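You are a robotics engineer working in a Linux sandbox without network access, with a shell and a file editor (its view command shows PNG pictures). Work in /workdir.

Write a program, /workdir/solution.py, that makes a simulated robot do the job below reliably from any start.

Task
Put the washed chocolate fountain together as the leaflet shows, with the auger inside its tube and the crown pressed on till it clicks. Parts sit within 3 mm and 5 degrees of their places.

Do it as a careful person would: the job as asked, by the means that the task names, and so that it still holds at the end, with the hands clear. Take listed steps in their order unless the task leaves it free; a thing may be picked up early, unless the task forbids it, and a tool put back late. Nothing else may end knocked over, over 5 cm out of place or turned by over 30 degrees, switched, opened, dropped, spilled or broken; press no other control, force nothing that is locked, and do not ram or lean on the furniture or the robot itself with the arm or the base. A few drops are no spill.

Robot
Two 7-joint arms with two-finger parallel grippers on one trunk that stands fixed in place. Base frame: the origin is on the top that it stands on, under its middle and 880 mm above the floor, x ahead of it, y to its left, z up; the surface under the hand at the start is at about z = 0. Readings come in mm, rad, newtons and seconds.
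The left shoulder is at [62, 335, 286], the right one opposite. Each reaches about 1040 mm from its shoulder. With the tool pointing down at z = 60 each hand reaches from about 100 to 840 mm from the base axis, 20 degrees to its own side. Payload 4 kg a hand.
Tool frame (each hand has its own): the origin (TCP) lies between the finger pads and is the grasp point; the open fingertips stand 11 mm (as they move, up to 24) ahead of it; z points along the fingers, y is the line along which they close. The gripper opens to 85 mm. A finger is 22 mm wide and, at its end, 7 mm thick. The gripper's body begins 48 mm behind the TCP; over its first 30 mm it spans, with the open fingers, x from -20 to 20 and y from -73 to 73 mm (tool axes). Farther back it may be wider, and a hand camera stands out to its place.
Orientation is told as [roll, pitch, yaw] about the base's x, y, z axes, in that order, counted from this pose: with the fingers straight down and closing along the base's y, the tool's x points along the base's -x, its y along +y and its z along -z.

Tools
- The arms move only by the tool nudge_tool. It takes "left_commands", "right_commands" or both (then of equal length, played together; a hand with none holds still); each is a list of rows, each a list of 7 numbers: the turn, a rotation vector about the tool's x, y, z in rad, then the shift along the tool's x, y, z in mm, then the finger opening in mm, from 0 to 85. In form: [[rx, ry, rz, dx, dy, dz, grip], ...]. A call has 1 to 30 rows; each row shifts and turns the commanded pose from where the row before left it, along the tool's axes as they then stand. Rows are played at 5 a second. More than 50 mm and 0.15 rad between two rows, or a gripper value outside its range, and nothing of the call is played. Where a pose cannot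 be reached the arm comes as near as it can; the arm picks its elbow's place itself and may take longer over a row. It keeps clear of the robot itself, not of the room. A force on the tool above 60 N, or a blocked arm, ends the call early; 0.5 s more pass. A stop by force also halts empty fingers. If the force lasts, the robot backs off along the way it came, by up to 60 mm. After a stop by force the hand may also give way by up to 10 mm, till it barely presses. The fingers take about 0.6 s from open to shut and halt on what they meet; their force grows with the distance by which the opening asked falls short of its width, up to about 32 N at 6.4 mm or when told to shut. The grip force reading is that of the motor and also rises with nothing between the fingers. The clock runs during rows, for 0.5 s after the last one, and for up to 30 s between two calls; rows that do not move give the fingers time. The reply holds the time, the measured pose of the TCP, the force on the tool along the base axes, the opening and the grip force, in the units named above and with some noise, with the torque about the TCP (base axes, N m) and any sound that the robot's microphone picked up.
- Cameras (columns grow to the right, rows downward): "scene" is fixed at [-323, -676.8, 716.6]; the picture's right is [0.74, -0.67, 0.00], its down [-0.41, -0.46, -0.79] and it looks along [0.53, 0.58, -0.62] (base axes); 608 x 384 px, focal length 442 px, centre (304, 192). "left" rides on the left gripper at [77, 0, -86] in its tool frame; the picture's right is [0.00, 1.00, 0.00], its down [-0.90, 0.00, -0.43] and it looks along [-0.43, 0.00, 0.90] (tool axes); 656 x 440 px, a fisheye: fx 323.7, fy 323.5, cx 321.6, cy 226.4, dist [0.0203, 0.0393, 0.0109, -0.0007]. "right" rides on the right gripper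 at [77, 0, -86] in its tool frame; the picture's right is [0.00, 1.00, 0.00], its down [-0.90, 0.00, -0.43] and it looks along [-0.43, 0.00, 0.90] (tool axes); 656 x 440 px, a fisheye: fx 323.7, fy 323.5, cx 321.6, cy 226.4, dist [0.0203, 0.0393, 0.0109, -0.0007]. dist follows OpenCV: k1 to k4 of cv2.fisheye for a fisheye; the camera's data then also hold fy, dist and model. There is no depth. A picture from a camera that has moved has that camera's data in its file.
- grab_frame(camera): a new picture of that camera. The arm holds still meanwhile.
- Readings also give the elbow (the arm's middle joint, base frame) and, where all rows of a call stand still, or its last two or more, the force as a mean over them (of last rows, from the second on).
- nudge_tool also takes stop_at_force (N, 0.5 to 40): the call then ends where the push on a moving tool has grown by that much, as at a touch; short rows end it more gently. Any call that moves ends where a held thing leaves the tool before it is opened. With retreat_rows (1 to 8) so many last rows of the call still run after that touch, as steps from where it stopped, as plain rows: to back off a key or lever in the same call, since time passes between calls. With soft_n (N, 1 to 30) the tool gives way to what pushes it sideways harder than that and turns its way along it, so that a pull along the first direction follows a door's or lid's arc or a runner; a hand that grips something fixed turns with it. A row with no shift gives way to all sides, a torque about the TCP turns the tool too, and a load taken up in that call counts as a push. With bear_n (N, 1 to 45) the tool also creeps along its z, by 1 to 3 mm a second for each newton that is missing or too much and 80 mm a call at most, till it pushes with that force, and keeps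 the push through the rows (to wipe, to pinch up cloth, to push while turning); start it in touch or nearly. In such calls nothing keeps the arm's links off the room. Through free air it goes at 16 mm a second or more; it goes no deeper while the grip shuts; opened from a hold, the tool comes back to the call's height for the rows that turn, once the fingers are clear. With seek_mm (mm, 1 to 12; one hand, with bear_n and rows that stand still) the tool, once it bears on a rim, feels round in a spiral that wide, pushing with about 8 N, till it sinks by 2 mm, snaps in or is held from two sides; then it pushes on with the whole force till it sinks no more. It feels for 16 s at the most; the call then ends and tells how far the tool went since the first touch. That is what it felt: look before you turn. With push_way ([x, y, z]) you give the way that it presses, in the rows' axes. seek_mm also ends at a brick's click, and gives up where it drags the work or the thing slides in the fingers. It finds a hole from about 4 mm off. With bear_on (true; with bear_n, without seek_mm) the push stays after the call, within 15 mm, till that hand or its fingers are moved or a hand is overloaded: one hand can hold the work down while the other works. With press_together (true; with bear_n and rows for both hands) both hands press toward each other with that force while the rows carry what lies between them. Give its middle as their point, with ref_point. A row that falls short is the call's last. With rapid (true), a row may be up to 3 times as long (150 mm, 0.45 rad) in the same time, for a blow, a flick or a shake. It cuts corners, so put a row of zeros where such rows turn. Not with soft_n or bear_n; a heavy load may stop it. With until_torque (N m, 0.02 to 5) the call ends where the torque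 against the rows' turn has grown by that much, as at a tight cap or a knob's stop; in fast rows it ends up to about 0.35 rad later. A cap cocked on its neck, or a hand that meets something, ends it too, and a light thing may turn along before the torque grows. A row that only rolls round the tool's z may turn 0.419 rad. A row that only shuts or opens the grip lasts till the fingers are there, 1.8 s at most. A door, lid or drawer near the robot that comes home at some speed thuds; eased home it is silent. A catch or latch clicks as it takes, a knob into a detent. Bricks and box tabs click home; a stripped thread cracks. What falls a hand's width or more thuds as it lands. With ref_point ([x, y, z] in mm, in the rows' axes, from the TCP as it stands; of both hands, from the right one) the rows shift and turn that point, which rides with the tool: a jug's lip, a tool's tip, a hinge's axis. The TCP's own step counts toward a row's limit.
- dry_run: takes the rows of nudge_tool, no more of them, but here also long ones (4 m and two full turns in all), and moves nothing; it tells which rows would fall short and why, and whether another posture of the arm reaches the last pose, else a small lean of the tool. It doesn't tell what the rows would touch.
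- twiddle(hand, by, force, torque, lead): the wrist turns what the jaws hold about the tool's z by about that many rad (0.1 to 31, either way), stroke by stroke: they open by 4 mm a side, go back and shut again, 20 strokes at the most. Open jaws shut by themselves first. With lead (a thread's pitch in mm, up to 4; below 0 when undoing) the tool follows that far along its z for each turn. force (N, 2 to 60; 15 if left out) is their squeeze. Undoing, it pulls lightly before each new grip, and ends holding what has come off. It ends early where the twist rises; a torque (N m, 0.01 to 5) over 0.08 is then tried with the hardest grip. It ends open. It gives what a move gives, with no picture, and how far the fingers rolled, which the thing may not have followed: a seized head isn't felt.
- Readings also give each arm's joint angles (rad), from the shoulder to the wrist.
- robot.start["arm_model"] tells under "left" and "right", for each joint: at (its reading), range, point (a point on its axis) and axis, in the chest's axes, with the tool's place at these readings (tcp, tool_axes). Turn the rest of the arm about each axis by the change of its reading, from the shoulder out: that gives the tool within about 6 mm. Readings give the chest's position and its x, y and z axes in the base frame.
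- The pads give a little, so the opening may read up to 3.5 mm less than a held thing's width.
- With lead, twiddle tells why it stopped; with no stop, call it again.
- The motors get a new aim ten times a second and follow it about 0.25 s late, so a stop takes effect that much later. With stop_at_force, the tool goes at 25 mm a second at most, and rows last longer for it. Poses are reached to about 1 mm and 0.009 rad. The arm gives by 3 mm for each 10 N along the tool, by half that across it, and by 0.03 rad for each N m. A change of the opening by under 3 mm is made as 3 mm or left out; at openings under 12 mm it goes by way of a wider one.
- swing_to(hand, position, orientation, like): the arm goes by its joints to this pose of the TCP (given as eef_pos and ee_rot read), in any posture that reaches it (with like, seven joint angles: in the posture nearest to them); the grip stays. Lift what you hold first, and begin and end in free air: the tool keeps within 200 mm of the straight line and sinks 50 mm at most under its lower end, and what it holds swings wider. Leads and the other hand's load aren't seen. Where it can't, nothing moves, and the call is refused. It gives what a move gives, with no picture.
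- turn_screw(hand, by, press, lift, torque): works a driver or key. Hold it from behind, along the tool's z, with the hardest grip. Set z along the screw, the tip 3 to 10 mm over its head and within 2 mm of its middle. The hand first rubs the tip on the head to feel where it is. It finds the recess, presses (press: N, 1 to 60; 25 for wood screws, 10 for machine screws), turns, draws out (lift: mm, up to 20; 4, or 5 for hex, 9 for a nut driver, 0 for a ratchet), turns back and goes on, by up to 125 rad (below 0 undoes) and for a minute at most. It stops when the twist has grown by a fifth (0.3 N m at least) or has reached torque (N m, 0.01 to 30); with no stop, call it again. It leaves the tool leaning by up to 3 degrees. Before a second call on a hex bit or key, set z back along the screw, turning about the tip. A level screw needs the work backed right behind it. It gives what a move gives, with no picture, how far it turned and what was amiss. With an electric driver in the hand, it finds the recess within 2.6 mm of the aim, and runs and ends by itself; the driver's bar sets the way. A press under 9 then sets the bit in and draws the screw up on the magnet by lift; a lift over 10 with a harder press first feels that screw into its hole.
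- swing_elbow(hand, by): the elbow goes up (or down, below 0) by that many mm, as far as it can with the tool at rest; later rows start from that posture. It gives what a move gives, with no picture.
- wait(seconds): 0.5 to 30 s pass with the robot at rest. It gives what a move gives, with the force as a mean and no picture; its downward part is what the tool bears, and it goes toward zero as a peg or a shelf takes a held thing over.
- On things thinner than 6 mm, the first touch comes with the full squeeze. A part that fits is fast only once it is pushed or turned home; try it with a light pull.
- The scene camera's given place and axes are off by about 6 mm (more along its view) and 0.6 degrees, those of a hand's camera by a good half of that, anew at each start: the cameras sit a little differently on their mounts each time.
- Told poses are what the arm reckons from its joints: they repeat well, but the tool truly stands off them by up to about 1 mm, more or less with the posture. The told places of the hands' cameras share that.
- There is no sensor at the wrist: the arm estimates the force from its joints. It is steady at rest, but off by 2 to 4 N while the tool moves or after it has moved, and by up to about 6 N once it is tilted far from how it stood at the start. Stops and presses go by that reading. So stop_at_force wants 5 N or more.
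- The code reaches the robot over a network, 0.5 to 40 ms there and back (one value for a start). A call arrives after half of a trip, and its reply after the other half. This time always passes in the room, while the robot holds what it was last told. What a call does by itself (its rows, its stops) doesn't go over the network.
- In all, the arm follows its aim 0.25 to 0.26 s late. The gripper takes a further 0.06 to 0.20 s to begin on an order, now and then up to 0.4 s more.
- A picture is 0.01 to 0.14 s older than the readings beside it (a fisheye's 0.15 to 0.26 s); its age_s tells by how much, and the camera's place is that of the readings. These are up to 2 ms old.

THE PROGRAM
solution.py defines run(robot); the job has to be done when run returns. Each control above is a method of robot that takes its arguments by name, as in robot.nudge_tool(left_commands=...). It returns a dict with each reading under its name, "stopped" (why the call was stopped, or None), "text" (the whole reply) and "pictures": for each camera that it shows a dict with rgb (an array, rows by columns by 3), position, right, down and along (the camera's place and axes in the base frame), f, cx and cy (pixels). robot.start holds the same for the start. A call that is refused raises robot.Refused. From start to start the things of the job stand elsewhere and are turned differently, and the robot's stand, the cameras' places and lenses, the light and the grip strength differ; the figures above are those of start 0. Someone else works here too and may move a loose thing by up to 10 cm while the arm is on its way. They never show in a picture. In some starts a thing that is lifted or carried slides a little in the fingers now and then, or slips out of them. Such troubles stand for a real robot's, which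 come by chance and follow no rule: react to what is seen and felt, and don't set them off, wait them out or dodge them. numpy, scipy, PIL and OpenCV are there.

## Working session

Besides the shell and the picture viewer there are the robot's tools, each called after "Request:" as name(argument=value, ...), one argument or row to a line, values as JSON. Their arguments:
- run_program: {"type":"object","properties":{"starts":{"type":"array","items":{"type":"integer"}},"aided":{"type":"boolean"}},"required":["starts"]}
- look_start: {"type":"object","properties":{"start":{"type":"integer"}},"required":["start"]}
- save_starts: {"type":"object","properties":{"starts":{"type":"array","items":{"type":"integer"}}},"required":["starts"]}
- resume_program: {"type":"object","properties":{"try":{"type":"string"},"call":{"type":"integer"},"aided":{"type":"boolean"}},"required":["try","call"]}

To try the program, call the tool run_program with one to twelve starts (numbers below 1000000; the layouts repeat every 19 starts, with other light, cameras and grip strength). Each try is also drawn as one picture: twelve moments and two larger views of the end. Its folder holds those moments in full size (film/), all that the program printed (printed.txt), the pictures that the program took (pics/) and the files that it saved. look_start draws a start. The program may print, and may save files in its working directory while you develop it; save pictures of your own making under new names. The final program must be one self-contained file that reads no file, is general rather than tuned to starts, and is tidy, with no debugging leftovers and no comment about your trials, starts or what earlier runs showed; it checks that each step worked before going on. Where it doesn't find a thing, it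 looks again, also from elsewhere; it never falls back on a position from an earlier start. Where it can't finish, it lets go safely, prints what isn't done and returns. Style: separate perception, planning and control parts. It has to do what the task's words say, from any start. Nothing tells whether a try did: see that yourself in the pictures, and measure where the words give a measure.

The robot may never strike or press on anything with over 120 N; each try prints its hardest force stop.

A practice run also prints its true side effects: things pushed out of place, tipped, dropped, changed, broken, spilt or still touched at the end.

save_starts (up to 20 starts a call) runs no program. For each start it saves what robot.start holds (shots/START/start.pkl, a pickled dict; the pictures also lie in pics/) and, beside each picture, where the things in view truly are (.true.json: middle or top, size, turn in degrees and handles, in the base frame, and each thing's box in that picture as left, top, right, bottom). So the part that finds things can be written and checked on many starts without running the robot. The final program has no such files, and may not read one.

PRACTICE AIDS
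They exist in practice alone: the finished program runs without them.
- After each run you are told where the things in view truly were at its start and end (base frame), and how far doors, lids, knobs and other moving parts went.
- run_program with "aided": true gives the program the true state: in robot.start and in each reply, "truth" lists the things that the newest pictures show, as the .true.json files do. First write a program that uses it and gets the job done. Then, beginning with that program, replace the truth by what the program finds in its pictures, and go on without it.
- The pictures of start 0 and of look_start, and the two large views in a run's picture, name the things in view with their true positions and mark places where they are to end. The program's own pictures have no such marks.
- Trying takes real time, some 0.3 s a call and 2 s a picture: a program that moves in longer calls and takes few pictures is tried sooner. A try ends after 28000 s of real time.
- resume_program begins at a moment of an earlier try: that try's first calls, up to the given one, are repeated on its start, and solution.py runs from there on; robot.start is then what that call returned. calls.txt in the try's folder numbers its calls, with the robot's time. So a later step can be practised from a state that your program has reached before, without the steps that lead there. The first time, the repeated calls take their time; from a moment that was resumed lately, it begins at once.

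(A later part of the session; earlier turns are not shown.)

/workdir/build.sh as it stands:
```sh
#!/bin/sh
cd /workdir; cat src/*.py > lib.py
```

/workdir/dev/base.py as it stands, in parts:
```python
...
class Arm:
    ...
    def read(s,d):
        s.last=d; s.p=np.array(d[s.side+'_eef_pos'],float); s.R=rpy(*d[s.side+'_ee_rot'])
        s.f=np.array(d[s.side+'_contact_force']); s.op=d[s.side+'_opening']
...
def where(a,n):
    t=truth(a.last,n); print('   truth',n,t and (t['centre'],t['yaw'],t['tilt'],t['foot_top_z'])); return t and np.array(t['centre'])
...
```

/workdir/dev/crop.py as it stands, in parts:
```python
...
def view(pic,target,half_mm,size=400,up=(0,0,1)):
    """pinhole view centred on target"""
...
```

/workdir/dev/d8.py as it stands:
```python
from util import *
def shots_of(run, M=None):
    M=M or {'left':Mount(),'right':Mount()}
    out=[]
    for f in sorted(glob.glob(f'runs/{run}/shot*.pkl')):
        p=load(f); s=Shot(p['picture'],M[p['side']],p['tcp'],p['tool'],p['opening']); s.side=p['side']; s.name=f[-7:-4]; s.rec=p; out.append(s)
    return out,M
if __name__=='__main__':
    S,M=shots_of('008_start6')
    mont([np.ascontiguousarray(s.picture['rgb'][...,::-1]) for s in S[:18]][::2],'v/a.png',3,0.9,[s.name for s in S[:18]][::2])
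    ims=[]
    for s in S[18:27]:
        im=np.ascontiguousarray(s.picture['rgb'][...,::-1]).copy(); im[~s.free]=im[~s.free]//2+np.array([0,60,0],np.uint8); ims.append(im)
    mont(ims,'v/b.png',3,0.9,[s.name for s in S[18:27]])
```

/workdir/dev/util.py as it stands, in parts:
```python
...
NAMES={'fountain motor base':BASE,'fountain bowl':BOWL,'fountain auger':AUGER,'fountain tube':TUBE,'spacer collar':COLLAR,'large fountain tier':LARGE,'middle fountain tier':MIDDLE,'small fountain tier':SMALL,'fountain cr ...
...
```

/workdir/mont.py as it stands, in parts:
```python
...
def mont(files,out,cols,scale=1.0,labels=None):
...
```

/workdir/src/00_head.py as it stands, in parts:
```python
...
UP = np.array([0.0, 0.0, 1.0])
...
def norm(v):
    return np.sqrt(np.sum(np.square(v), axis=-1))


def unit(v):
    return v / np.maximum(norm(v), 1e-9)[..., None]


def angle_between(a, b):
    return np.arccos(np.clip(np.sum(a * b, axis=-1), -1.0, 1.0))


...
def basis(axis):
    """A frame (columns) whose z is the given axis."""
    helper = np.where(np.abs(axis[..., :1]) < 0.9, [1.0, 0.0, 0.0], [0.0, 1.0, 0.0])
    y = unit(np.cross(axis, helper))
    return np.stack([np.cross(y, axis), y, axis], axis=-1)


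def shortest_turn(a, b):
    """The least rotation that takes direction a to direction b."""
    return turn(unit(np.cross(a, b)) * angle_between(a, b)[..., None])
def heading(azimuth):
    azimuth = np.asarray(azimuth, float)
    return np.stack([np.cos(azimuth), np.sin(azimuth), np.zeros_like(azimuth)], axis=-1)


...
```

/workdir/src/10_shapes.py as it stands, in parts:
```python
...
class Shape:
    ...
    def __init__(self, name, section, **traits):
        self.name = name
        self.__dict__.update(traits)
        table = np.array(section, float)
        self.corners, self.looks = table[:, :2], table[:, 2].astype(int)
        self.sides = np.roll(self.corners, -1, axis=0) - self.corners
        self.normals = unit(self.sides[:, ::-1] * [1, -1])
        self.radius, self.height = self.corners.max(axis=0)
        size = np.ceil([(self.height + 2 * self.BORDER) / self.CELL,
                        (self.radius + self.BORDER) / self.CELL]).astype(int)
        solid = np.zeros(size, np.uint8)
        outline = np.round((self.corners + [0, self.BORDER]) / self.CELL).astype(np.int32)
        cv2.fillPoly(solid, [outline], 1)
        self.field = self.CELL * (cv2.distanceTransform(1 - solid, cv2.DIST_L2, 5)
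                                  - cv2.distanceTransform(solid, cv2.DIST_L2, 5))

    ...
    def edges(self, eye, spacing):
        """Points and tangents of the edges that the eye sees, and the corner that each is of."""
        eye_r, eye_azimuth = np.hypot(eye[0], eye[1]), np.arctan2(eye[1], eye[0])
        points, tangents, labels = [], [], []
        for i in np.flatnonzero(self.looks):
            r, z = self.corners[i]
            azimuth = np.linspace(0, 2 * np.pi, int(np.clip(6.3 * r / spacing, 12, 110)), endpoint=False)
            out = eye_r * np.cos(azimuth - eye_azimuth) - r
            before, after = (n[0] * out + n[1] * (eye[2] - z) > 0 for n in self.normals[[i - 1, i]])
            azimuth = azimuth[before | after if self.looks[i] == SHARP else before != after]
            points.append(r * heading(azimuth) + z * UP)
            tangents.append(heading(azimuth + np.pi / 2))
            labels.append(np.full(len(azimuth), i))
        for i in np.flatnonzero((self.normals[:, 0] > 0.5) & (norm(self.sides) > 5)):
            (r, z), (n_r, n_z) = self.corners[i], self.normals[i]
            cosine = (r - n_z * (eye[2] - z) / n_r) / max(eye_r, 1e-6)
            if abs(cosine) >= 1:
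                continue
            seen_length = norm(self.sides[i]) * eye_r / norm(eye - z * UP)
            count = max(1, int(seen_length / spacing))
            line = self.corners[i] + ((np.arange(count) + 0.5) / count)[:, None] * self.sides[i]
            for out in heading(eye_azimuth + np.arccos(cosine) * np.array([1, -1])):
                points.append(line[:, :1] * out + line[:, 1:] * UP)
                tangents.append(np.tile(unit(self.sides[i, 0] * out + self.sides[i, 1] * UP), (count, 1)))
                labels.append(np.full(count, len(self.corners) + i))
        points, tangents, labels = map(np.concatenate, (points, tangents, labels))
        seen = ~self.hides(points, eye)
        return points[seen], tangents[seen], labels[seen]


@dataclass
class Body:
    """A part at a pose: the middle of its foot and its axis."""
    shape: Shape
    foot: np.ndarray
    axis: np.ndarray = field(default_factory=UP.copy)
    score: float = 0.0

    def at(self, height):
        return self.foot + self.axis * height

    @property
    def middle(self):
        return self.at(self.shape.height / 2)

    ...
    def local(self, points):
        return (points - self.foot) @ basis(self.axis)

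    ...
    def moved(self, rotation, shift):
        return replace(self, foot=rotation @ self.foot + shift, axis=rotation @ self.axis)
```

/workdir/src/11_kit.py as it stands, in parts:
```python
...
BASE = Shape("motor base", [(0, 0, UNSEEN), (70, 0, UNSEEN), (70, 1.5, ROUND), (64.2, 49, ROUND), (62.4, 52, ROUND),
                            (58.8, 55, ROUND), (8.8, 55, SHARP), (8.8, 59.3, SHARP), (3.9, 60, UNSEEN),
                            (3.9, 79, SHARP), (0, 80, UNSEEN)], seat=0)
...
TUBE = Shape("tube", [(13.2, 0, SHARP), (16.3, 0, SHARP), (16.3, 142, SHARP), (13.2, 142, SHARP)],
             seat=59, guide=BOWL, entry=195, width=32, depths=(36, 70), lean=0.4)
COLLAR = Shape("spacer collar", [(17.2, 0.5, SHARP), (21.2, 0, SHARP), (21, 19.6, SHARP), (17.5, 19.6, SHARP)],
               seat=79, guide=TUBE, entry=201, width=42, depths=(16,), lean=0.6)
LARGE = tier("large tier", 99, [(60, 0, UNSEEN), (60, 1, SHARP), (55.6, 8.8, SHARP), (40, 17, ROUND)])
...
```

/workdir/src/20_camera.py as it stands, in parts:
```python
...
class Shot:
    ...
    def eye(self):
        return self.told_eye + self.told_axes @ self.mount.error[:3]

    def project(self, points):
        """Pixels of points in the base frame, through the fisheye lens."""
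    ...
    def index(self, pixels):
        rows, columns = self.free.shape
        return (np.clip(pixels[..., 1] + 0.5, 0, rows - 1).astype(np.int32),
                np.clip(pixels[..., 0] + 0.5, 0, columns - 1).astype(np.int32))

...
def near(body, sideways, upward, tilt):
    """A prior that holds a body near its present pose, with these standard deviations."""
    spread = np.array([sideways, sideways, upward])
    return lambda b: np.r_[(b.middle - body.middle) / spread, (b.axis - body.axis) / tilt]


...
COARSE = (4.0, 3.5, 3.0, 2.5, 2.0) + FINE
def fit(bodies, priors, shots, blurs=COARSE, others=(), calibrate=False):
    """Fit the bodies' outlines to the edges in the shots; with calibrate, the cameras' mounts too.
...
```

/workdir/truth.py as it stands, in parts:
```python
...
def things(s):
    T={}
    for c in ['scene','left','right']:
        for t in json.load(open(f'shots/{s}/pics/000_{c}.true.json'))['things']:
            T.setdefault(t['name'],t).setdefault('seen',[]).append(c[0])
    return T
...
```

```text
   travel left 0.94 rad 3.5s wall 3.3 tcp [274.  63. 223.] q [-0.61  0.3  -1.56  2.2   0.29  0.63  0.19] qerr 0.01
   [shot 3 left t=14.8]
   travel left 1.02 rad 4.4s wall 4.4 tcp [253.  27. 222.] q [-0.89 -0.66 -1.59  1.96 -0.43  1.   -0.83] qerr 0.06
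   [shot 4 left t=19.2]
   travel left 1.26 rad 5.6s wall 5.9 tcp [215. 610. 291.] q [-1.38  0.07 -0.33  1.84  0.02  1.23 -1.05] qerr 0.33
   swing right 1.71 rad 26.8s
   travel right 1.72 rad 26.8s wall 5.9 tcp [ 268. -407.  292.] q [-0.18 -0.46  0.02  2.29  0.14  0.98 -0.39] qerr 0.01
   [shot 5 right t=30.5]
   travel right 0.46 rad 2.3s wall 1.9 tcp [ 266. -177.  293.] q [ 0.17 -0.37 -0.44  2.21 -0.04  0.94 -0.34] qerr 0.08
   [shot 6 right t=32.8]
   swing right 0.82 rad 3.2s
   travel right 0.80 rad 3.2s wall 2.9 tcp [274.   5. 223.] q [-0.11  0.33 -1.24  2.08  0.39  0.64 -0.03] qerr 0.02
   [shot 7 right t=36.0]
   travel right 1.96 rad 5.6s wall 4.9 tcp [253.  41. 223.] q [ 0.98  0.4  -0.5   1.77  0.59  1.14 -2.  ] qerr 0.32
   [shot 8 right t=41.6]
wall 1798215740.7007794 1798215802.0005114

start 13: the program ran to its end; ended at 45 s after 21 calls; force stops 0; side effects: none; picture: runs/010_start13/film.png
truly, at the start (base frame, mm): fountain motor base middle [176.0, 62.0, 40.0], turned -9.0 degrees; fountain bowl middle [238.0, -159.0, 16.0], turned 50.0 degrees; fountain auger middle [277.0, -349.0, 76.0], turned -89.0 degrees; fountain tube middle [336.0, -426.0, 71.0], turned 141.0 degrees; spacer collar middle [191.0, 460.0, 15.0], turned -11.0 degrees; large fountain tier middle [350.0, 448.0, 23.0], turned -5.0 degrees; middle fountain tier middle [349.0, 306.0, 23.0], turned -61.0 degrees; small fountain tier middle [213.0, 346.0, 23.0], turned -166.0 degrees; fountain crown middle [230.0, 218.0, 20.0], turned -92.0 degrees; beaker middle [400.0, -510.0, 55.0], turned -90.0 degrees; highball glass middle [430.0, -640.0, 73.0], turned -90.0 degrees; probe thermometer middle [277.0, -623.0, 9.0], turned -86.0 degrees; probe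 thermometer power button middle [282.0, -704.0, 22.0], slid to -0.0 (shut 0.0, open 4.0); hardness meter middle [197.0, -623.0, 9.0], turned -93.0 degrees; hardness meter power button middle [193.0, -704.0, 22.0], slid to -0.0 (shut 0.0, open 4.0); fountain peg board middle [322.0, -348.0, 14.0], turned -89.0 degrees
truly, at the end (base frame, mm): fountain motor base middle [176.0, 62.0, 40.0], turned -9.0 degrees; fountain bowl middle [238.0, -159.0, 16.0], turned 50.0 degrees; fountain auger middle [277.0, -349.0, 76.0], turned -89.0 degrees; fountain tube middle [336.0, -426.0, 71.0], turned 141.0 degrees; spacer collar middle [191.0, 460.0, 15.0], turned -11.0 degrees; large fountain tier middle [350.0, 448.0, 23.0], turned -5.0 degrees; middle fountain tier middle [349.0, 306.0, 23.0], turned -61.0 degrees; small fountain tier middle [213.0, 346.0, 23.0], turned -166.0 degrees; fountain crown middle [230.0, 218.0, 20.0], turned -92.0 degrees; fountain tier board middle [299.0, 321.0, 4.0], turned -92.0 degrees; coffee cup middle [468.0, 3.0, 33.0], turned -148.0 degrees
truly, parts that move: probe thermometer power button slides from 0 (shut) to 4 (open) mm: -0 at the start, -0 to -0 on the way, -0 at the end; hardness meter power button slides from 0 (shut) to 4 (open) mm: -0 at the start, -0 to -0 on the way, -0 at the end; spray bottle trigger turns from 0 (shut) to 20 (open) degrees: -0 at the start, -0 to -0 on the way, -0 at the end
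   travel right 0.24 rad 1.6s wall 2.0 tcp [ 214. -610.  291.] q [-0.87  0.05  0.21  1.86 -0.01  1.23 -2.05] qerr 0.21
   travel left 2.43 rad 8.7s wall 5.2 tcp [266. 413. 292.] q [-0.03 -0.49  0.23  2.29  0.13  0.98 -0.07] qerr 0.19
   [shot 1 left t=8.7]
   travel left 0.66 rad 2.6s wall 1.9 tcp [266. 177. 293.] q [ 0.18 -0.37 -0.43  2.21 -0.04  0.94 -0.33] qerr 0.09
   [shot 2 left t=11.3]
   swing left 0.95 rad 3.6s
   travel left 0.84 rad 3.6s wall 3.7 tcp [176.  83. 239.] q [ 1.02  0.01 -0.1   2.09  0.    1.05  0.45] qerr 0.11
   [shot 3 left t=14.9]
   travel left 1.95 rad 4.5s wall 6.1 tcp [156.  57. 238.] q [ 1.08  0.04 -0.15  2.05  0.01  1.04 -1.5 ] qerr 0.16
   [shot 4 left t=19.4]
   swing left 0.97 rad 3.3s
   travel left 1.55 rad 6.2s wall 7.3 tcp [215. 610. 290.] q [ 0.83 -0.52  1.39  1.89  0.52  1.38 -1.67] qerr 0.06
   travel right 1.69 rad 31.0s wall 11.6 tcp [ 269. -407.  292.] q [-0.21 -0.45 -0.    2.29  0.13  0.98 -0.36] qerr 0.05
   [shot 5 right t=33.8]
   travel right 0.46 rad 2.2s wall 1.8 tcp [ 266. -176.  293.] q [ 0.14 -0.37 -0.46  2.21 -0.06  0.94 -0.32] qerr 0.05
   [shot 6 right t=36.0]
   travel right 0.70 rad 3.5s wall 2.8 tcp [176.  32. 224.] q [ 0.3   0.15 -0.93  2.13 -0.01  0.59  0.38] qerr 0.43
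   [shot 7 right t=39.5]
   swing right 1.31 rad 4.8s
   travel right 1.30 rad 4.8s wall 3.4 tcp [155.  68. 238.] q [-1.   -0.66 -1.74  1.7  -0.66  1.37 -0.88] qerr 0.03
   [shot 8 right t=44.3]
wall 1798215744.7447743 1798215814.030729

start 14: the program ran to its end; ended at 70 s after 28 calls; force stops 0; side effects: none; picture: runs/010_start14/film.png
truly, at the start (base frame, mm): fountain motor base middle [346.0, -23.0, 40.0], turned 170.0 degrees; fountain bowl middle [290.0, -217.0, 16.0], turned 179.0 degrees; fountain auger middle [261.0, -444.0, 76.0], turned -89.0 degrees; fountain tube middle [324.0, -466.0, 79.0], turned -178.0 degrees; spacer collar middle [233.0, 432.0, 15.0], turned 85.0 degrees; large fountain tier middle [397.0, 358.0, 23.0], turned 102.0 degrees; middle fountain tier middle [400.0, 205.0, 23.0], turned -90.0 degrees; small fountain tier middle [228.0, 313.0, 22.0], turned 143.0 degrees; fountain crown middle [280.0, 185.0, 20.0], turned -90.0 degrees; fountain peg board middle [306.0, -443.0, 14.0], turned -89.0 degrees; beaker middle [450.0, -560.0, 55.0], turned -90.0 degrees; small shallow steel pan middle [560.0, -400.0, 33.0], turned -90.0 degrees; spray bottle middle [620.0, -560.0, 135.0], turned 110.0 degrees; highball glass middle [480.0, -690.0, 73.0], turned -90.0 degrees; probe thermometer middle [327.0, -673.0, 9.0], turned -86.0 degrees; hardness meter middle [247.0, -673.0, 9.0], turned -93.0 degrees
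truly, at the end (base frame, mm): fountain motor base middle [346.0, -23.0, 40.0], turned 170.0 degrees; fountain bowl middle [290.0, -217.0, 16.0], turned 179.0 degrees; fountain auger middle [261.0, -444.0, 76.0], turned -89.0 degrees; fountain tube middle [324.0, -466.0, 79.0], turned -178.0 degrees; spacer collar middle [233.0, 432.0, 15.0], turned 85.0 degrees; large fountain tier middle [397.0, 358.0, 23.0], turned 102.0 degrees; middle fountain tier middle [400.0, 205.0, 23.0], turned -90.0 degrees; small fountain tier middle [228.0, 313.0, 22.0], turned 143.0 degrees; fountain crown middle [280.0, 185.0, 20.0], turned -90.0 degrees; coffee cup middle [518.0, -47.0, 33.0], turned -148.0 degrees; fountain tier board middle [345.0, 290.0, 4.0], turned -90.0 degrees; cutlery pot middle [625.0, -40.0, 65.0], turned -90.0 degrees; soup bowl middle [575.0, -195.0, 28.0], turned 64.0 degrees
truly, parts that move: hardness meter power button slides from 0 (shut) to 4 (open) mm: -0 at the start, -0 to -0 on the way, -0 at the end; probe thermometer power button slides from 0 (shut) to 4 (open) mm: -0 at the start, -0 to -0 on the way, -0 at the end; spoon drawer slides from 0 (shut) to 368 (open) mm: 0 at the start, 0 to 0 on the way, 0 at the end
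   swing right 0.58 rad 2.6s
   swing right 1.64 rad 5.6s
   travel right 1.88 rad 8.2s wall 9.1 tcp [ 216. -610.  290.] q [-1.13  0.06 -0.06  1.85  0.01  1.23  2.11] qerr 0.07
   swing left 1.84 rad 16.2s
   travel left 1.87 rad 16.2s wall 7.0 tcp [266. 413. 292.] q [-1.02 -0.48 -0.25  2.28 -0.33  1.05  0.65] qerr 0.04
   [shot 1 left t=17.2]
   travel left 0.47 rad 2.6s wall 2.6 tcp [266. 176. 292.] q [-0.75 -0.71 -0.72  2.21 -0.59  1.2   0.49] qerr 0.31
   [shot 2 left t=19.8]
   swing left 1.29 rad 4.5s
   travel left 1.63 rad 7.8s wall 8.8 tcp [338.   9. 213.] q [-1.6  -0.62 -1.58  2.3  -1.47  1.27  2.12] qerr 0.01
   [shot 3 left t=27.6]
   swing left 1.91 rad 7.0s
   travel left 2.70 rad 10.6s wall 12.5 tcp [312. -31. 214.] q [ 0.88  0.61 -0.81  1.84 -2.05 -1.42  0.72] qerr 0.1
   [shot 4 left t=38.2]
   travel left 2.65 rad 13.2s wall 14.7 tcp [216. 609. 290.] q [-0.76  0.05  0.33  1.87 -0.02  1.23  0.56] qerr 0.32
   travel right 1.31 rad 45.1s wall 5.0 tcp [ 265. -413.  292.] q [-1.23 -0.51 -0.34  2.28 -0.42  1.1   0.8 ] qerr 0.36
   [shot 5 right t=55.4]
   swing right 0.79 rad 3.3s
   travel right 0.82 rad 3.3s wall 3.6 tcp [ 266. -176.  293.] q [-0.41 -0.53 -0.68  2.21 -0.38  1.03  0.15] qerr 0.03
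   [shot 6 right t=58.7]
   swing right 0.99 rad 4.0s
   travel right 0.95 rad 4.0s wall 4.0 tcp [302. -99. 220.] q [-1.06 -0.22 -1.43  2.24 -0.66  0.75  1.1 ] qerr 0.04
   [shot 7 right t=62.7]
   swing right 2.01 rad 7.0s
   travel right 2.01 rad 7.0s wall 10.5 tcp [261.   0. 220.] q [-0.98 -0.64 -1.73  1.88 -0.39  1.   -0.91] qerr 0.0
   [shot 8 right t=69.7]
wall 1798215750.290551 1798215852.9025307

start 16: the program ran to its end; ended at 49 s after 25 calls; force stops 0; side effects: none; picture: runs/010_start16/film.png
truly, at the start (base frame, mm): fountain motor base middle [277.0, 34.0, 40.0], turned -94.0 degrees; fountain bowl middle [294.0, -193.0, 16.0], turned 128.0 degrees; fountain auger middle [279.0, -404.0, 76.0], turned -91.0 degrees; fountain tube middle [343.0, -539.0, 17.0], turned 178.0 degrees; spacer collar middle [233.0, 427.0, 18.0], turned 45.0 degrees; large fountain tier middle [370.0, 370.0, 23.0], turned -89.0 degrees; middle fountain tier middle [386.0, 210.0, 23.0], turned -89.0 degrees; small fountain tier middle [246.0, 299.0, 23.0], turned 102.0 degrees; fountain crown middle [266.0, 188.0, 20.0], turned -89.0 degrees; fountain peg board middle [324.0, -404.0, 14.0], turned -91.0 degrees; beaker middle [450.0, -560.0, 55.0], turned -90.0 degrees; small shallow steel pan middle [560.0, -400.0, 33.0], turned -90.0 degrees; spray bottle trigger middle [633.0, -594.0, 225.0], turned to -0.0 degrees (shut 0.0, open 20.0); spray bottle middle [620.0, -560.0, 135.0], turned 110.0 degrees; highball glass middle [480.0, -690.0, 73.0], turned -90.0 degrees; probe thermometer middle [325.0, -673.0, 9.0], turned -85.0 degrees
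truly, at the end (base frame, mm): fountain motor base middle [277.0, 34.0, 40.0], turned -94.0 degrees; fountain bowl middle [294.0, -193.0, 16.0], turned 128.0 degrees; fountain auger middle [279.0, -404.0, 76.0], turned -91.0 degrees; fountain tube middle [343.0, -539.0, 17.0], turned 178.0 degrees; spacer collar middle [233.0, 427.0, 18.0], turned 45.0 degrees; large fountain tier middle [370.0, 370.0, 23.0], turned -89.0 degrees; middle fountain tier middle [386.0, 210.0, 23.0], turned -89.0 degrees; small fountain tier middle [246.0, 299.0, 23.0], turned 102.0 degrees; fountain crown middle [266.0, 188.0, 20.0], turned -89.0 degrees; coffee cup middle [518.0, -47.0, 33.0], turned -148.0 degrees; fountain tier board middle [329.0, 294.0, 4.0], turned -89.0 degrees; cutlery pot middle [625.0, -40.0, 65.0], turned -90.0 degrees; chocolate fountain leaflet middle [580.0, 296.0, 133.0], turned -89.0 degrees; soup bowl middle [575.0, -195.0, 28.0], turned 64.0 degrees
truly, parts that move: spray bottle trigger turns from 0 (shut) to 20 (open) degrees: -0 at the start, -0 to -0 on the way, -0 at the end; hardness meter power button slides from 0 (shut) to 4 (open) mm: -0 at the start, -0 to -0 on the way, -0 at the end; probe thermometer power button slides from 0 (shut) to 4 (open) mm: -0 at the start, -0 to -0 on the way, -0 at the end
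   travel right 0.47 rad 2.9s wall 3.4 tcp [ 216. -609.  289.] q [-1.23  0.06 -0.17  1.86  0.01  1.22 -2.1 ] qerr 0.18
   swing left 1.93 rad 11.1s
   travel left 1.98 rad 11.1s wall 9.4 tcp [266. 414. 293.] q [-1.01 -0.48 -0.24  2.28 -0.32  1.04  0.64] qerr 0.06
   [shot 1 left t=12.0]
   travel left 0.47 rad 2.6s wall 2.3 tcp [265. 176. 292.] q [-0.74 -0.7  -0.71  2.21 -0.59  1.19  0.48] qerr 0.3
   [shot 2 left t=14.6]
   swing left 1.02 rad 4.4s
   travel left 1.02 rad 4.4s wall 5.1 tcp [277.  64. 223.] q [-0.55  0.32 -1.43  2.15  0.14  0.68  0.65] qerr 0.01
   [shot 3 left t=19.0]
   swing left 1.56 rad 6.3s
   travel left 1.52 rad 6.3s wall 7.4 tcp [248.  26. 222.] q [-0.87 -0.64 -1.61  1.96 -0.4   0.99 -0.87] qerr 0.03
   [shot 4 left t=25.3]
   travel left 1.30 rad 6.0s wall 7.9 tcp [216. 610. 292.] q [-1.35  0.07 -0.31  1.85  0.03  1.23 -1.06] qerr 0.32
   travel right 1.99 rad 31.8s wall 6.2 tcp [ 268. -408.  293.] q [-0.56 -0.46 -0.17  2.28 -0.04  0.98 -0.1 ] qerr 0.4
   [shot 5 right t=36.7]
   travel right 0.46 rad 2.3s wall 2.3 tcp [ 265. -176.  292.] q [-0.22 -0.46 -0.63  2.21 -0.25  0.98 -0.04] qerr 0.23
   [shot 6 right t=39.0]
   travel right 0.76 rad 3.8s wall 4.7 tcp [277.   4. 223.] q [-0.04  0.3  -1.04  2.04  0.08  0.66  0.58] qerr 0.15
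   [shot 7 right t=42.8]
   swing right 1.25 rad 5.5s
   travel right 1.26 rad 5.5s wall 6.3 tcp [257.  39. 238.] q [-1.3  -0.64 -1.81  1.67 -0.64  1.36 -0.67] qerr 0.02
   [shot 8 right t=48.3]
wall 1798215614.8676608 1798215700.713231
```

```bash
cd /workdir && cat > src/30_find.py <<'EOF'


# ======================================================================================
# Perception: finding the parts
# ======================================================================================

SUPPORTS = (0.0, 8.0)                            # the counter, and a board on it
COUNTER = np.array([[90.0, -700.0], [500.0, 700.0]])


class Overhead:
    """A shot redrawn as if its camera looked straight down, with its edges sorted by direction."""

    SCALE, DIRECTIONS = 0.62, 8                  # pixels to a mm on the counter

    def __init__(self, shot):
        self.eye = shot.eye
        self.half = int(1.35 * self.eye[2] * self.SCALE)
        span = np.arange(-self.half, self.half + 1) / self.SCALE
        x, y = np.meshgrid(self.eye[0] + span, self.eye[1] + span, indexing="ij")
        pixels = shot.project(np.stack([x, y, np.zeros_like(x)], axis=-1).astype(np.float32))
        smooth = cv2.GaussianBlur(shot.rgb, (0, 0), 0.3 * shot.picture["f"] / (self.eye[2] * self.SCALE))
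        rgb, faint = (cv2.remap(image, pixels, None, cv2.INTER_LINEAR) for image in (smooth, shot.faint))
        self.free = shot.free[shot.index(pixels)]
        g_x, g_y = (cv2.Scharr(rgb, -1, *order, scale=1 / 32) for order in ((0, 1), (1, 0)))
        xx, xy, yy = ((a * b).mean(axis=2) for a, b in ((g_x, g_x), (g_x, g_y), (g_y, g_y)))
        layers = []
        for c, s, _ in heading(np.arange(self.DIRECTIONS) * np.pi / self.DIRECTIONS).tolist():
            across = c * c * xx + 2 * c * s * xy + s * s * yy
            step = np.rint([c, s]).astype(int)
            ridge = (across >= np.roll(across, step, (0, 1))) & (across >= np.roll(across, -step, (0, 1)))
            aligned = 1 / (1 + ((xx + yy - across) / (0.16 * across + 1e-6)) ** 2)
            strength = ridge * self.free * aligned * across / (across + 3 * faint ** 2 + 0.03)
            wide = cv2.GaussianBlur(cv2.dilate(strength, np.ones((3, 3))), (0, 0), 0.8)
            layers.append((wide - cv2.blur(wide, (21, 21))) * self.free)
        self.edges = np.pad(np.array(layers, np.float32), ((0, 0), (1, 1), (1, 1)))

    def pixels(self, points):
        return (points[..., :2] - self.eye[:2]) * self.SCALE * self.eye[2] / (self.eye[2] - points[..., 2:])

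    def shows(self, point):
        pixel = self.pixels(point)
        return bool(np.abs(pixel).max() < self.half and self.free[tuple((pixel + self.half).astype(int))])

    def evidence(self, body, offsets):
        """How well the body's outline lies on edges, shifted by each pair of the offsets."""
        points, tangents = body.shape.sketch(body.local(self.eye))
        frame = basis(body.axis)
        points = body.foot + points @ frame.T
        pixels = self.pixels(points)
        along = self.pixels(points + 0.1 * tangents @ frame.T) - pixels
        direction = np.rint(np.arctan2(along[:, 0], -along[:, 1]) / np.pi * self.DIRECTIONS).astype(int)
        zoom = self.SCALE * self.eye[2] / np.maximum(self.eye[2] - points[:, 2], 30)
        size = self.edges.shape[1]
        x, y = (np.clip(pixels[:, k, None] + zoom[:, None] * offsets + self.half + 1.5, 0, size - 1)
                .astype(np.int32) for k in (0, 1))
        rows = (direction[:, None].astype(np.int32) % self.DIRECTIONS * size + x) * size
        return self.edges.take(rows[:, :, None] + y[:, None, :]).mean(axis=0)


def rested(shape, tilt, azimuth, support):
    """The shape with this tilt, its middle over the origin and its lowest point on the support."""
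    axis = heading(azimuth) * np.sin(tilt) + UP * np.cos(tilt)
    lowest = np.min(shape.corners[:, 1] * np.cos(tilt) - shape.corners[:, 0] * np.sin(tilt))
    return Body(shape, (support - lowest) * UP - axis * [1, 1, 0] * shape.height / 2, axis)


def attitudes(shape, odd):
    """The ways in which a part may rest: upright, or else tipped over an edge or lying."""
    if not odd:
        return [rested(shape, 0.0, 0.0, support) for support in SUPPORTS]
    if shape.height > 2 * shape.radius:
        tilts, count = ((np.pi / 2, 0.0), (1.3, 4.0)), 64
    else:
        tilts, count = ((0.16, 0.0), (0.33, 0.0)), 8
    return [rested(shape, tilt, azimuth, support) for tilt, support in tilts
            for azimuth in np.arange(count) * 2 * np.pi / count
            if not (shape.reversible and tilt == np.pi / 2 and azimuth >= np.pi)]


def guesses(poses, overheads, area, count):
    """Where in the area bodies in these attitudes match the pictures best."""
    cell, step = 90.0, 2.5
    offsets = np.arange(-cell / 2, cell / 2, step)
    found = []
    for x, y in itertools.product(*(np.arange(low + cell / 2, high + cell / 2, cell) for low, high in area.T)):
        corners = np.array([x, y, 20.0]) + heading(np.arange(4) * np.pi / 2 + np.pi / 4) * cell / 2
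        views = [view for view in overheads if any(map(view.shows, corners))]
        if not views:
            continue
        bodies = [pose.moved(np.eye(3), [x, y, 0]) for pose in poses]
        scores = np.array([sum(view.evidence(body, offsets) for view in views) for body in bodies])
        best = scores.max(axis=0) / np.sqrt(len(views) + 1)
        for i, j in np.argwhere(best == cv2.dilate(best, np.ones((11, 11)))):
            body = bodies[scores[:, i, j].argmax()]
            found.append(replace(body, foot=body.foot + [offsets[i], offsets[j], 0], score=best[i, j]))
    chosen = []
    for body in sorted(found, key=lambda b: -b.score):
        if len(chosen) < count and all(norm(body.middle - other.middle) > 15 for other in chosen):
            chosen.append(body)
    return chosen


def levelled(body):
    """The body set exactly upright or flat on a support if it nearly is so; else None."""
    for tilt, support in itertools.product((0.0, np.pi / 2), SUPPORTS):
        pose = rested(body.shape, tilt, np.arctan2(body.axis[1], body.axis[0]), support)
        if abs(body.tilt - tilt) < 0.09 and abs(body.middle[2] - pose.middle[2]) <= 4:
            return pose.moved(np.eye(3), body.middle * [1, 1, 0])
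    return None


def resting_prior(body):
    """A prior for a body that rests flat: free to shift and turn on its support, and no more."""
    if body.tilt < 0.01:
        return near(body, 10, 0.3, 0.003)
    return near(body, 10, 0.3, np.array([0.2, 0.2, 0.003]))


def refine(body, shots, others=(), blurs=COARSE):
    """The pose of a loose part that the shots show, from a pose near it."""
    free, = fit([body], [near(body, 10, 4, 0.15)], shots, blurs, others)
    options = [replace(free, score=free.score - 0.04)]
    for level in filter(None, (levelled(body), levelled(free))):
        options += fit([level], [resting_prior(level)], shots, blurs, others)
    return max(options, key=lambda b: b.score)
EOF
python3 - <<'EOF'
p='/workdir/src/10_shapes.py'; s=open(p).read()
s=s.replace('''        self.name = name
        self.__dict__.update(traits)
''','''        self.name, self.reversible, self.sketches = name, False, {}
        self.__dict__.update(traits)
''')
s=s.replace('''        return points[seen], tangents[seen], labels[seen]

''','''        return points[seen], tangents[seen], labels[seen]

    def sketch(self, eye):
        """Some 40 edge points and tangents for about this eye, kept for use in a search."""
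        offset = eye - self.height / 2 * UP
        key = round(float(angle_between(unit(offset), UP)) / 0.1), round(4 * np.log(norm(offset)))
        if key not in self.sketches:
            like = np.exp(key[1] / 4) * np.array([np.sin(0.1 * key[0]), 0, np.cos(0.1 * key[0])])
            points, tangents, _ = self.edges(like + self.height / 2 * UP, 2.0)
            self.sketches[key] = np.array([points, tangents])[:, np.linspace(0, len(points) - 1, 44).astype(int)]
        c, s = unit(eye[:2] + 1e-6)
        return self.sketches[key] @ np.array([[c, s, 0], [-s, c, 0], [0, 0, 1]])

''')
open(p,'w').write(s)
p='/workdir/src/11_kit.py'; s=open(p).read()
s=s.replace("depths=(36, 70), lean=0.4)","depths=(36, 70), lean=0.4, reversible=True)").replace("depths=(16,), lean=0.6)","depths=(16,), lean=0.6, reversible=True)")
open(p,'w').write(s)
p='/workdir/src/00_head.py'; s=open(p).read()
s=s.replace('''    """A frame (columns) whose z is the given axis."""
    helper = np.where(np.abs(axis[..., :1]) < 0.9, [1.0, 0.0, 0.0], [0.0, 1.0, 0.0])
    y = unit(np.cross(axis, helper))
    return np.stack([np.cross(y, axis), y, axis], axis=-1)
''','''    """A frame (columns) whose z is the given axis."""
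    x, y, z = map(float, axis)
    sign = 1.0 if z >= 0 else -1.0
    a = -1 / (sign + z)
    return np.array([[1 + sign * x * x * a, x * y * a, x],
                     [sign * x * y * a, sign + y * y * a, y],
                     [-sign * x, -y, z]])
''')
open(p,'w').write(s)
EOF
./build.sh
cat > dev/tdet.py <<'EOF'
from d8 import *
import sys
RUN={s:(f'009_start{s}' if s in (5,7,11,12) else f'010_start{s}') for s in (0,1,2,3,4,5,6,7,8,9,10,11,12,13,14,16)}
def prep(st):
    S,M=shots_of(RUN[st]); T=TR.things(st)
    for s in S:
        for t in s.rec['truth']: T.setdefault(t['name'],t)
    return S,M,T
if __name__=='__main__':
  for st in map(int,sys.argv[1:]):
    S,M,T=prep(st); t0=time.time()
    g=guesses(attitudes(BASE,False)[:1],[Overhead(S[1])],COUNTER,3); print(st,'base',[(b.middle.round(),round(float(b.score),2)) for b in g],T['fountain motor base']['centre'],round(time.time()-t0,2))
    b=g[0]
    for side in M:
        o,=fit([b],[resting_prior(b)],[s for s in S if s.side==side],(8,7,6,5)+COARSE,calibrate=True); print('  ',side,o.middle,round(o.score,2),M[side].error*[1,1,1,57,57,57])
    t0=time.time(); O=[Overhead(s) for s in S]; print('  overheads',round(time.time()-t0,2))
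    for n,sh in NAMES.items():
        if sh is BASE: continue
        c=np.array(T[n]['centre'])
        for odd in (False,True):
            if odd and T[n]['tilt']==0: continue
            t0=time.time(); g=guesses(attitudes(sh,odd),O,COUNTER,5); t1=time.time()
            r=[refine(b,S) for b in g]
            print('  ',sh.name[:12].ljust(12),int(odd),T[n]['tilt'],f'{t1-t0:.1f}s {time.time()-t1:.1f}s',' | '.join(f"{b.score:.2f} {q.score:.2f} "+(f"** {norm(q.middle-c):.1f} t{np.degrees(q.tilt):.0f}" if norm(q.middle-c)<15 else f"({q.middle[0]:.0f},{q.middle[1]:.0f})") for b,q in zip(g,r)))
EOF
python3 dev/tdet.py 4 12
```

```text
4 base [(array([292.,  75.,  40.]), 0.41), (array([520., 142.,  40.]), 0.13), (array([ 205., -125.,   40.]), 0.1)] [294.0, 76.0, 40.0] 0.14
   left [292.82  75.89  39.96] 0.77 [-0.11  0.6  -3.88 -0.05 -0.09 -0.42]
   right [293.88  74.79  40.01] 0.83 [ 2.46  0.33  1.18 -0.25 -0.03  0.41]
  overheads 0.46
   bowl         0 0 0.2s 2.0s 0.68 0.69 ** 2.2 t0 | 0.38 0.20 (329,297) | 0.20 0.15 (338,422) | 0.17 0.08 (314,262) | 0.14 0.09 (251,-112)
   auger        0 0 0.2s 0.8s 0.37 0.41 ** 1.9 t0 | 0.34 0.11 (292,79) | 0.29 0.16 (296,290) | 0.24 0.22 (333,-378) | 0.24 0.19 (450,102)
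   tube         0 90 0.2s 1.1s 0.24 0.18 (400,138) | 0.24 0.16 (319,215) | 0.22 0.16 (328,292) | 0.20 0.17 (451,106) | 0.20 0.15 (238,-160)
   tube         1 90 7.1s 1.0s 0.58 0.38 (327,209) | 0.57 0.35 (285,209) | 0.53 0.42 (448,162) | 0.53 0.34 (386,267) | 0.50 0.23 (469,228)
   spacer colla 0 21 0.2s 0.7s 0.66 0.42 (329,297) | 0.53 0.46 (203,-155) | 0.46 0.46 (337,416) | 0.39 0.29 (193,233) | 0.37 0.15 (292,113)
   spacer colla 1 21 1.1s 0.3s 0.74 0.37 (330,298) | 0.59 0.43 (204,-153) | 0.54 0.50 ** 3.5 t22 | 0.52 0.27 (194,233) | 0.45 0.41 (338,415)
   large tier   0 0 0.2s 1.8s 0.78 0.61 ** 0.4 t0 | 0.40 0.20 (329,303) | 0.23 0.23 (209,-148) | 0.20 0.09 (381,250) | 0.20 0.11 (286,91)
   middle tier  0 0 0.2s 1.2s 1.10 0.73 ** 0.4 t0 | 0.36 0.32 (337,415) | 0.33 0.25 (204,-149) | 0.23 0.18 (466,195) | 0.22 0.10 (294,110)
   small tier   0 17 0.2s 1.0s 0.42 0.35 (337,415) | 0.42 0.38 (329,293) | 0.38 0.30 (467,184) | 0.32 0.55 ** 1.3 t16 | 0.29 0.19 (194,232)
   small tier   1 17 1.0s 0.5s 0.50 0.24 (323,290) | 0.48 0.55 ** 1.1 t16 | 0.42 0.21 (333,416) | 0.39 0.29 (469,183) | 0.35 0.20 (194,224)
   crown        0 0 0.2s 0.8s 0.86 0.52 ** 0.9 t0 | 0.57 0.28 (327,296) | 0.47 0.30 (462,172) | 0.42 0.25 (337,421) | 0.31 0.14 (292,117)
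12 base [(array([285.,  20.,  40.]), 0.41), (array([360., 238.,  40.]), 0.11), (array([350.,  42.,  40.]), 0.11)] [285.0, 17.0, 40.0] 0.1
   left [285.48  18.23  40.03] 0.74 [ 2.09 -2.5   1.31 -0.08 -0.09  0.14]
   right [284.75  15.49  39.88] 0.79 [ -0.45   2.53 -11.7   -0.02  -0.1   -0.25]
  overheads 0.51
   bowl         0 0 0.2s 2.1s 0.78 0.60 ** 2.0 t0 | 0.33 0.18 (377,217) | 0.24 0.13 (257,324) | 0.24 0.11 (259,186) | 0.21 0.16 (258,420)
   auger        0 0 0.2s 1.0s 0.41 0.36 ** 2.1 t0 | 0.28 0.15 (342,219) | 0.26 0.10 (282,21) | 0.25 0.12 (303,-165) | 0.24 0.17 (362,-376)
   tube         0 106 0.2s 1.1s 0.21 0.11 (287,43) | 0.19 0.12 (302,-179) | 0.17 0.12 (343,211) | 0.16 0.12 (333,-174) | 0.16 0.16 (257,419)
   tube         1 106 6.2s 0.9s 0.65 0.40 ** 2.1 t73 | 0.43 0.28 (284,175) | 0.41 0.33 (499,143) | 0.41 0.22 (499,302) | 0.40 0.19 (214,179)
   spacer colla 0 0 0.2s 0.9s 0.86 0.51 (267,-183) | 0.69 0.65 ** 0.7 t0 | 0.61 0.37 (258,317) | 0.59 0.27 (262,187) | 0.56 0.42 (375,216)
   large tier   0 0 0.2s 1.4s 0.61 0.61 ** 1.8 t0 | 0.40 0.24 (260,308) | 0.36 0.24 (373,215) | 0.35 0.14 (265,180) | 0.32 0.23 (265,-186)
   middle tier  0 0 0.2s 1.4s 0.86 0.68 ** 1.5 t0 | 0.54 0.29 (269,-177) | 0.42 0.32 (260,308) | 0.26 0.14 (262,181) | 0.23 0.22 (258,418)
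   small tier   0 0 0.2s 1.3s 0.79 0.65 ** 0.7 t0 | 0.44 0.24 (263,181) | 0.36 0.28 (268,-178) | 0.29 0.25 (368,211) | 0.27 0.30 (258,418)
   crown        0 0 0.2s 0.8s 1.17 0.62 ** 0.7 t0 | 0.45 0.26 (265,-179) | 0.44 0.31 (260,315) | 0.43 0.28 (375,219) | 0.31 0.29 (254,413)
```

```bash
cd /workdir && cat > /tmp/v.py <<'EOF'
import sys; sys.path.insert(0,'/workdir/dev')
from tdet import *
ims=[]
for st in (0,4,7,8,11,16):
    S,M,T=prep(st); ims.append(np.ascontiguousarray(S[4].picture['rgb'][...,::-1]))
mont(ims,'v/a.png',3,1.0,[0,4,7,8,11,16])
EOF
python3 /tmp/v.py
```

```text
(no output)
```

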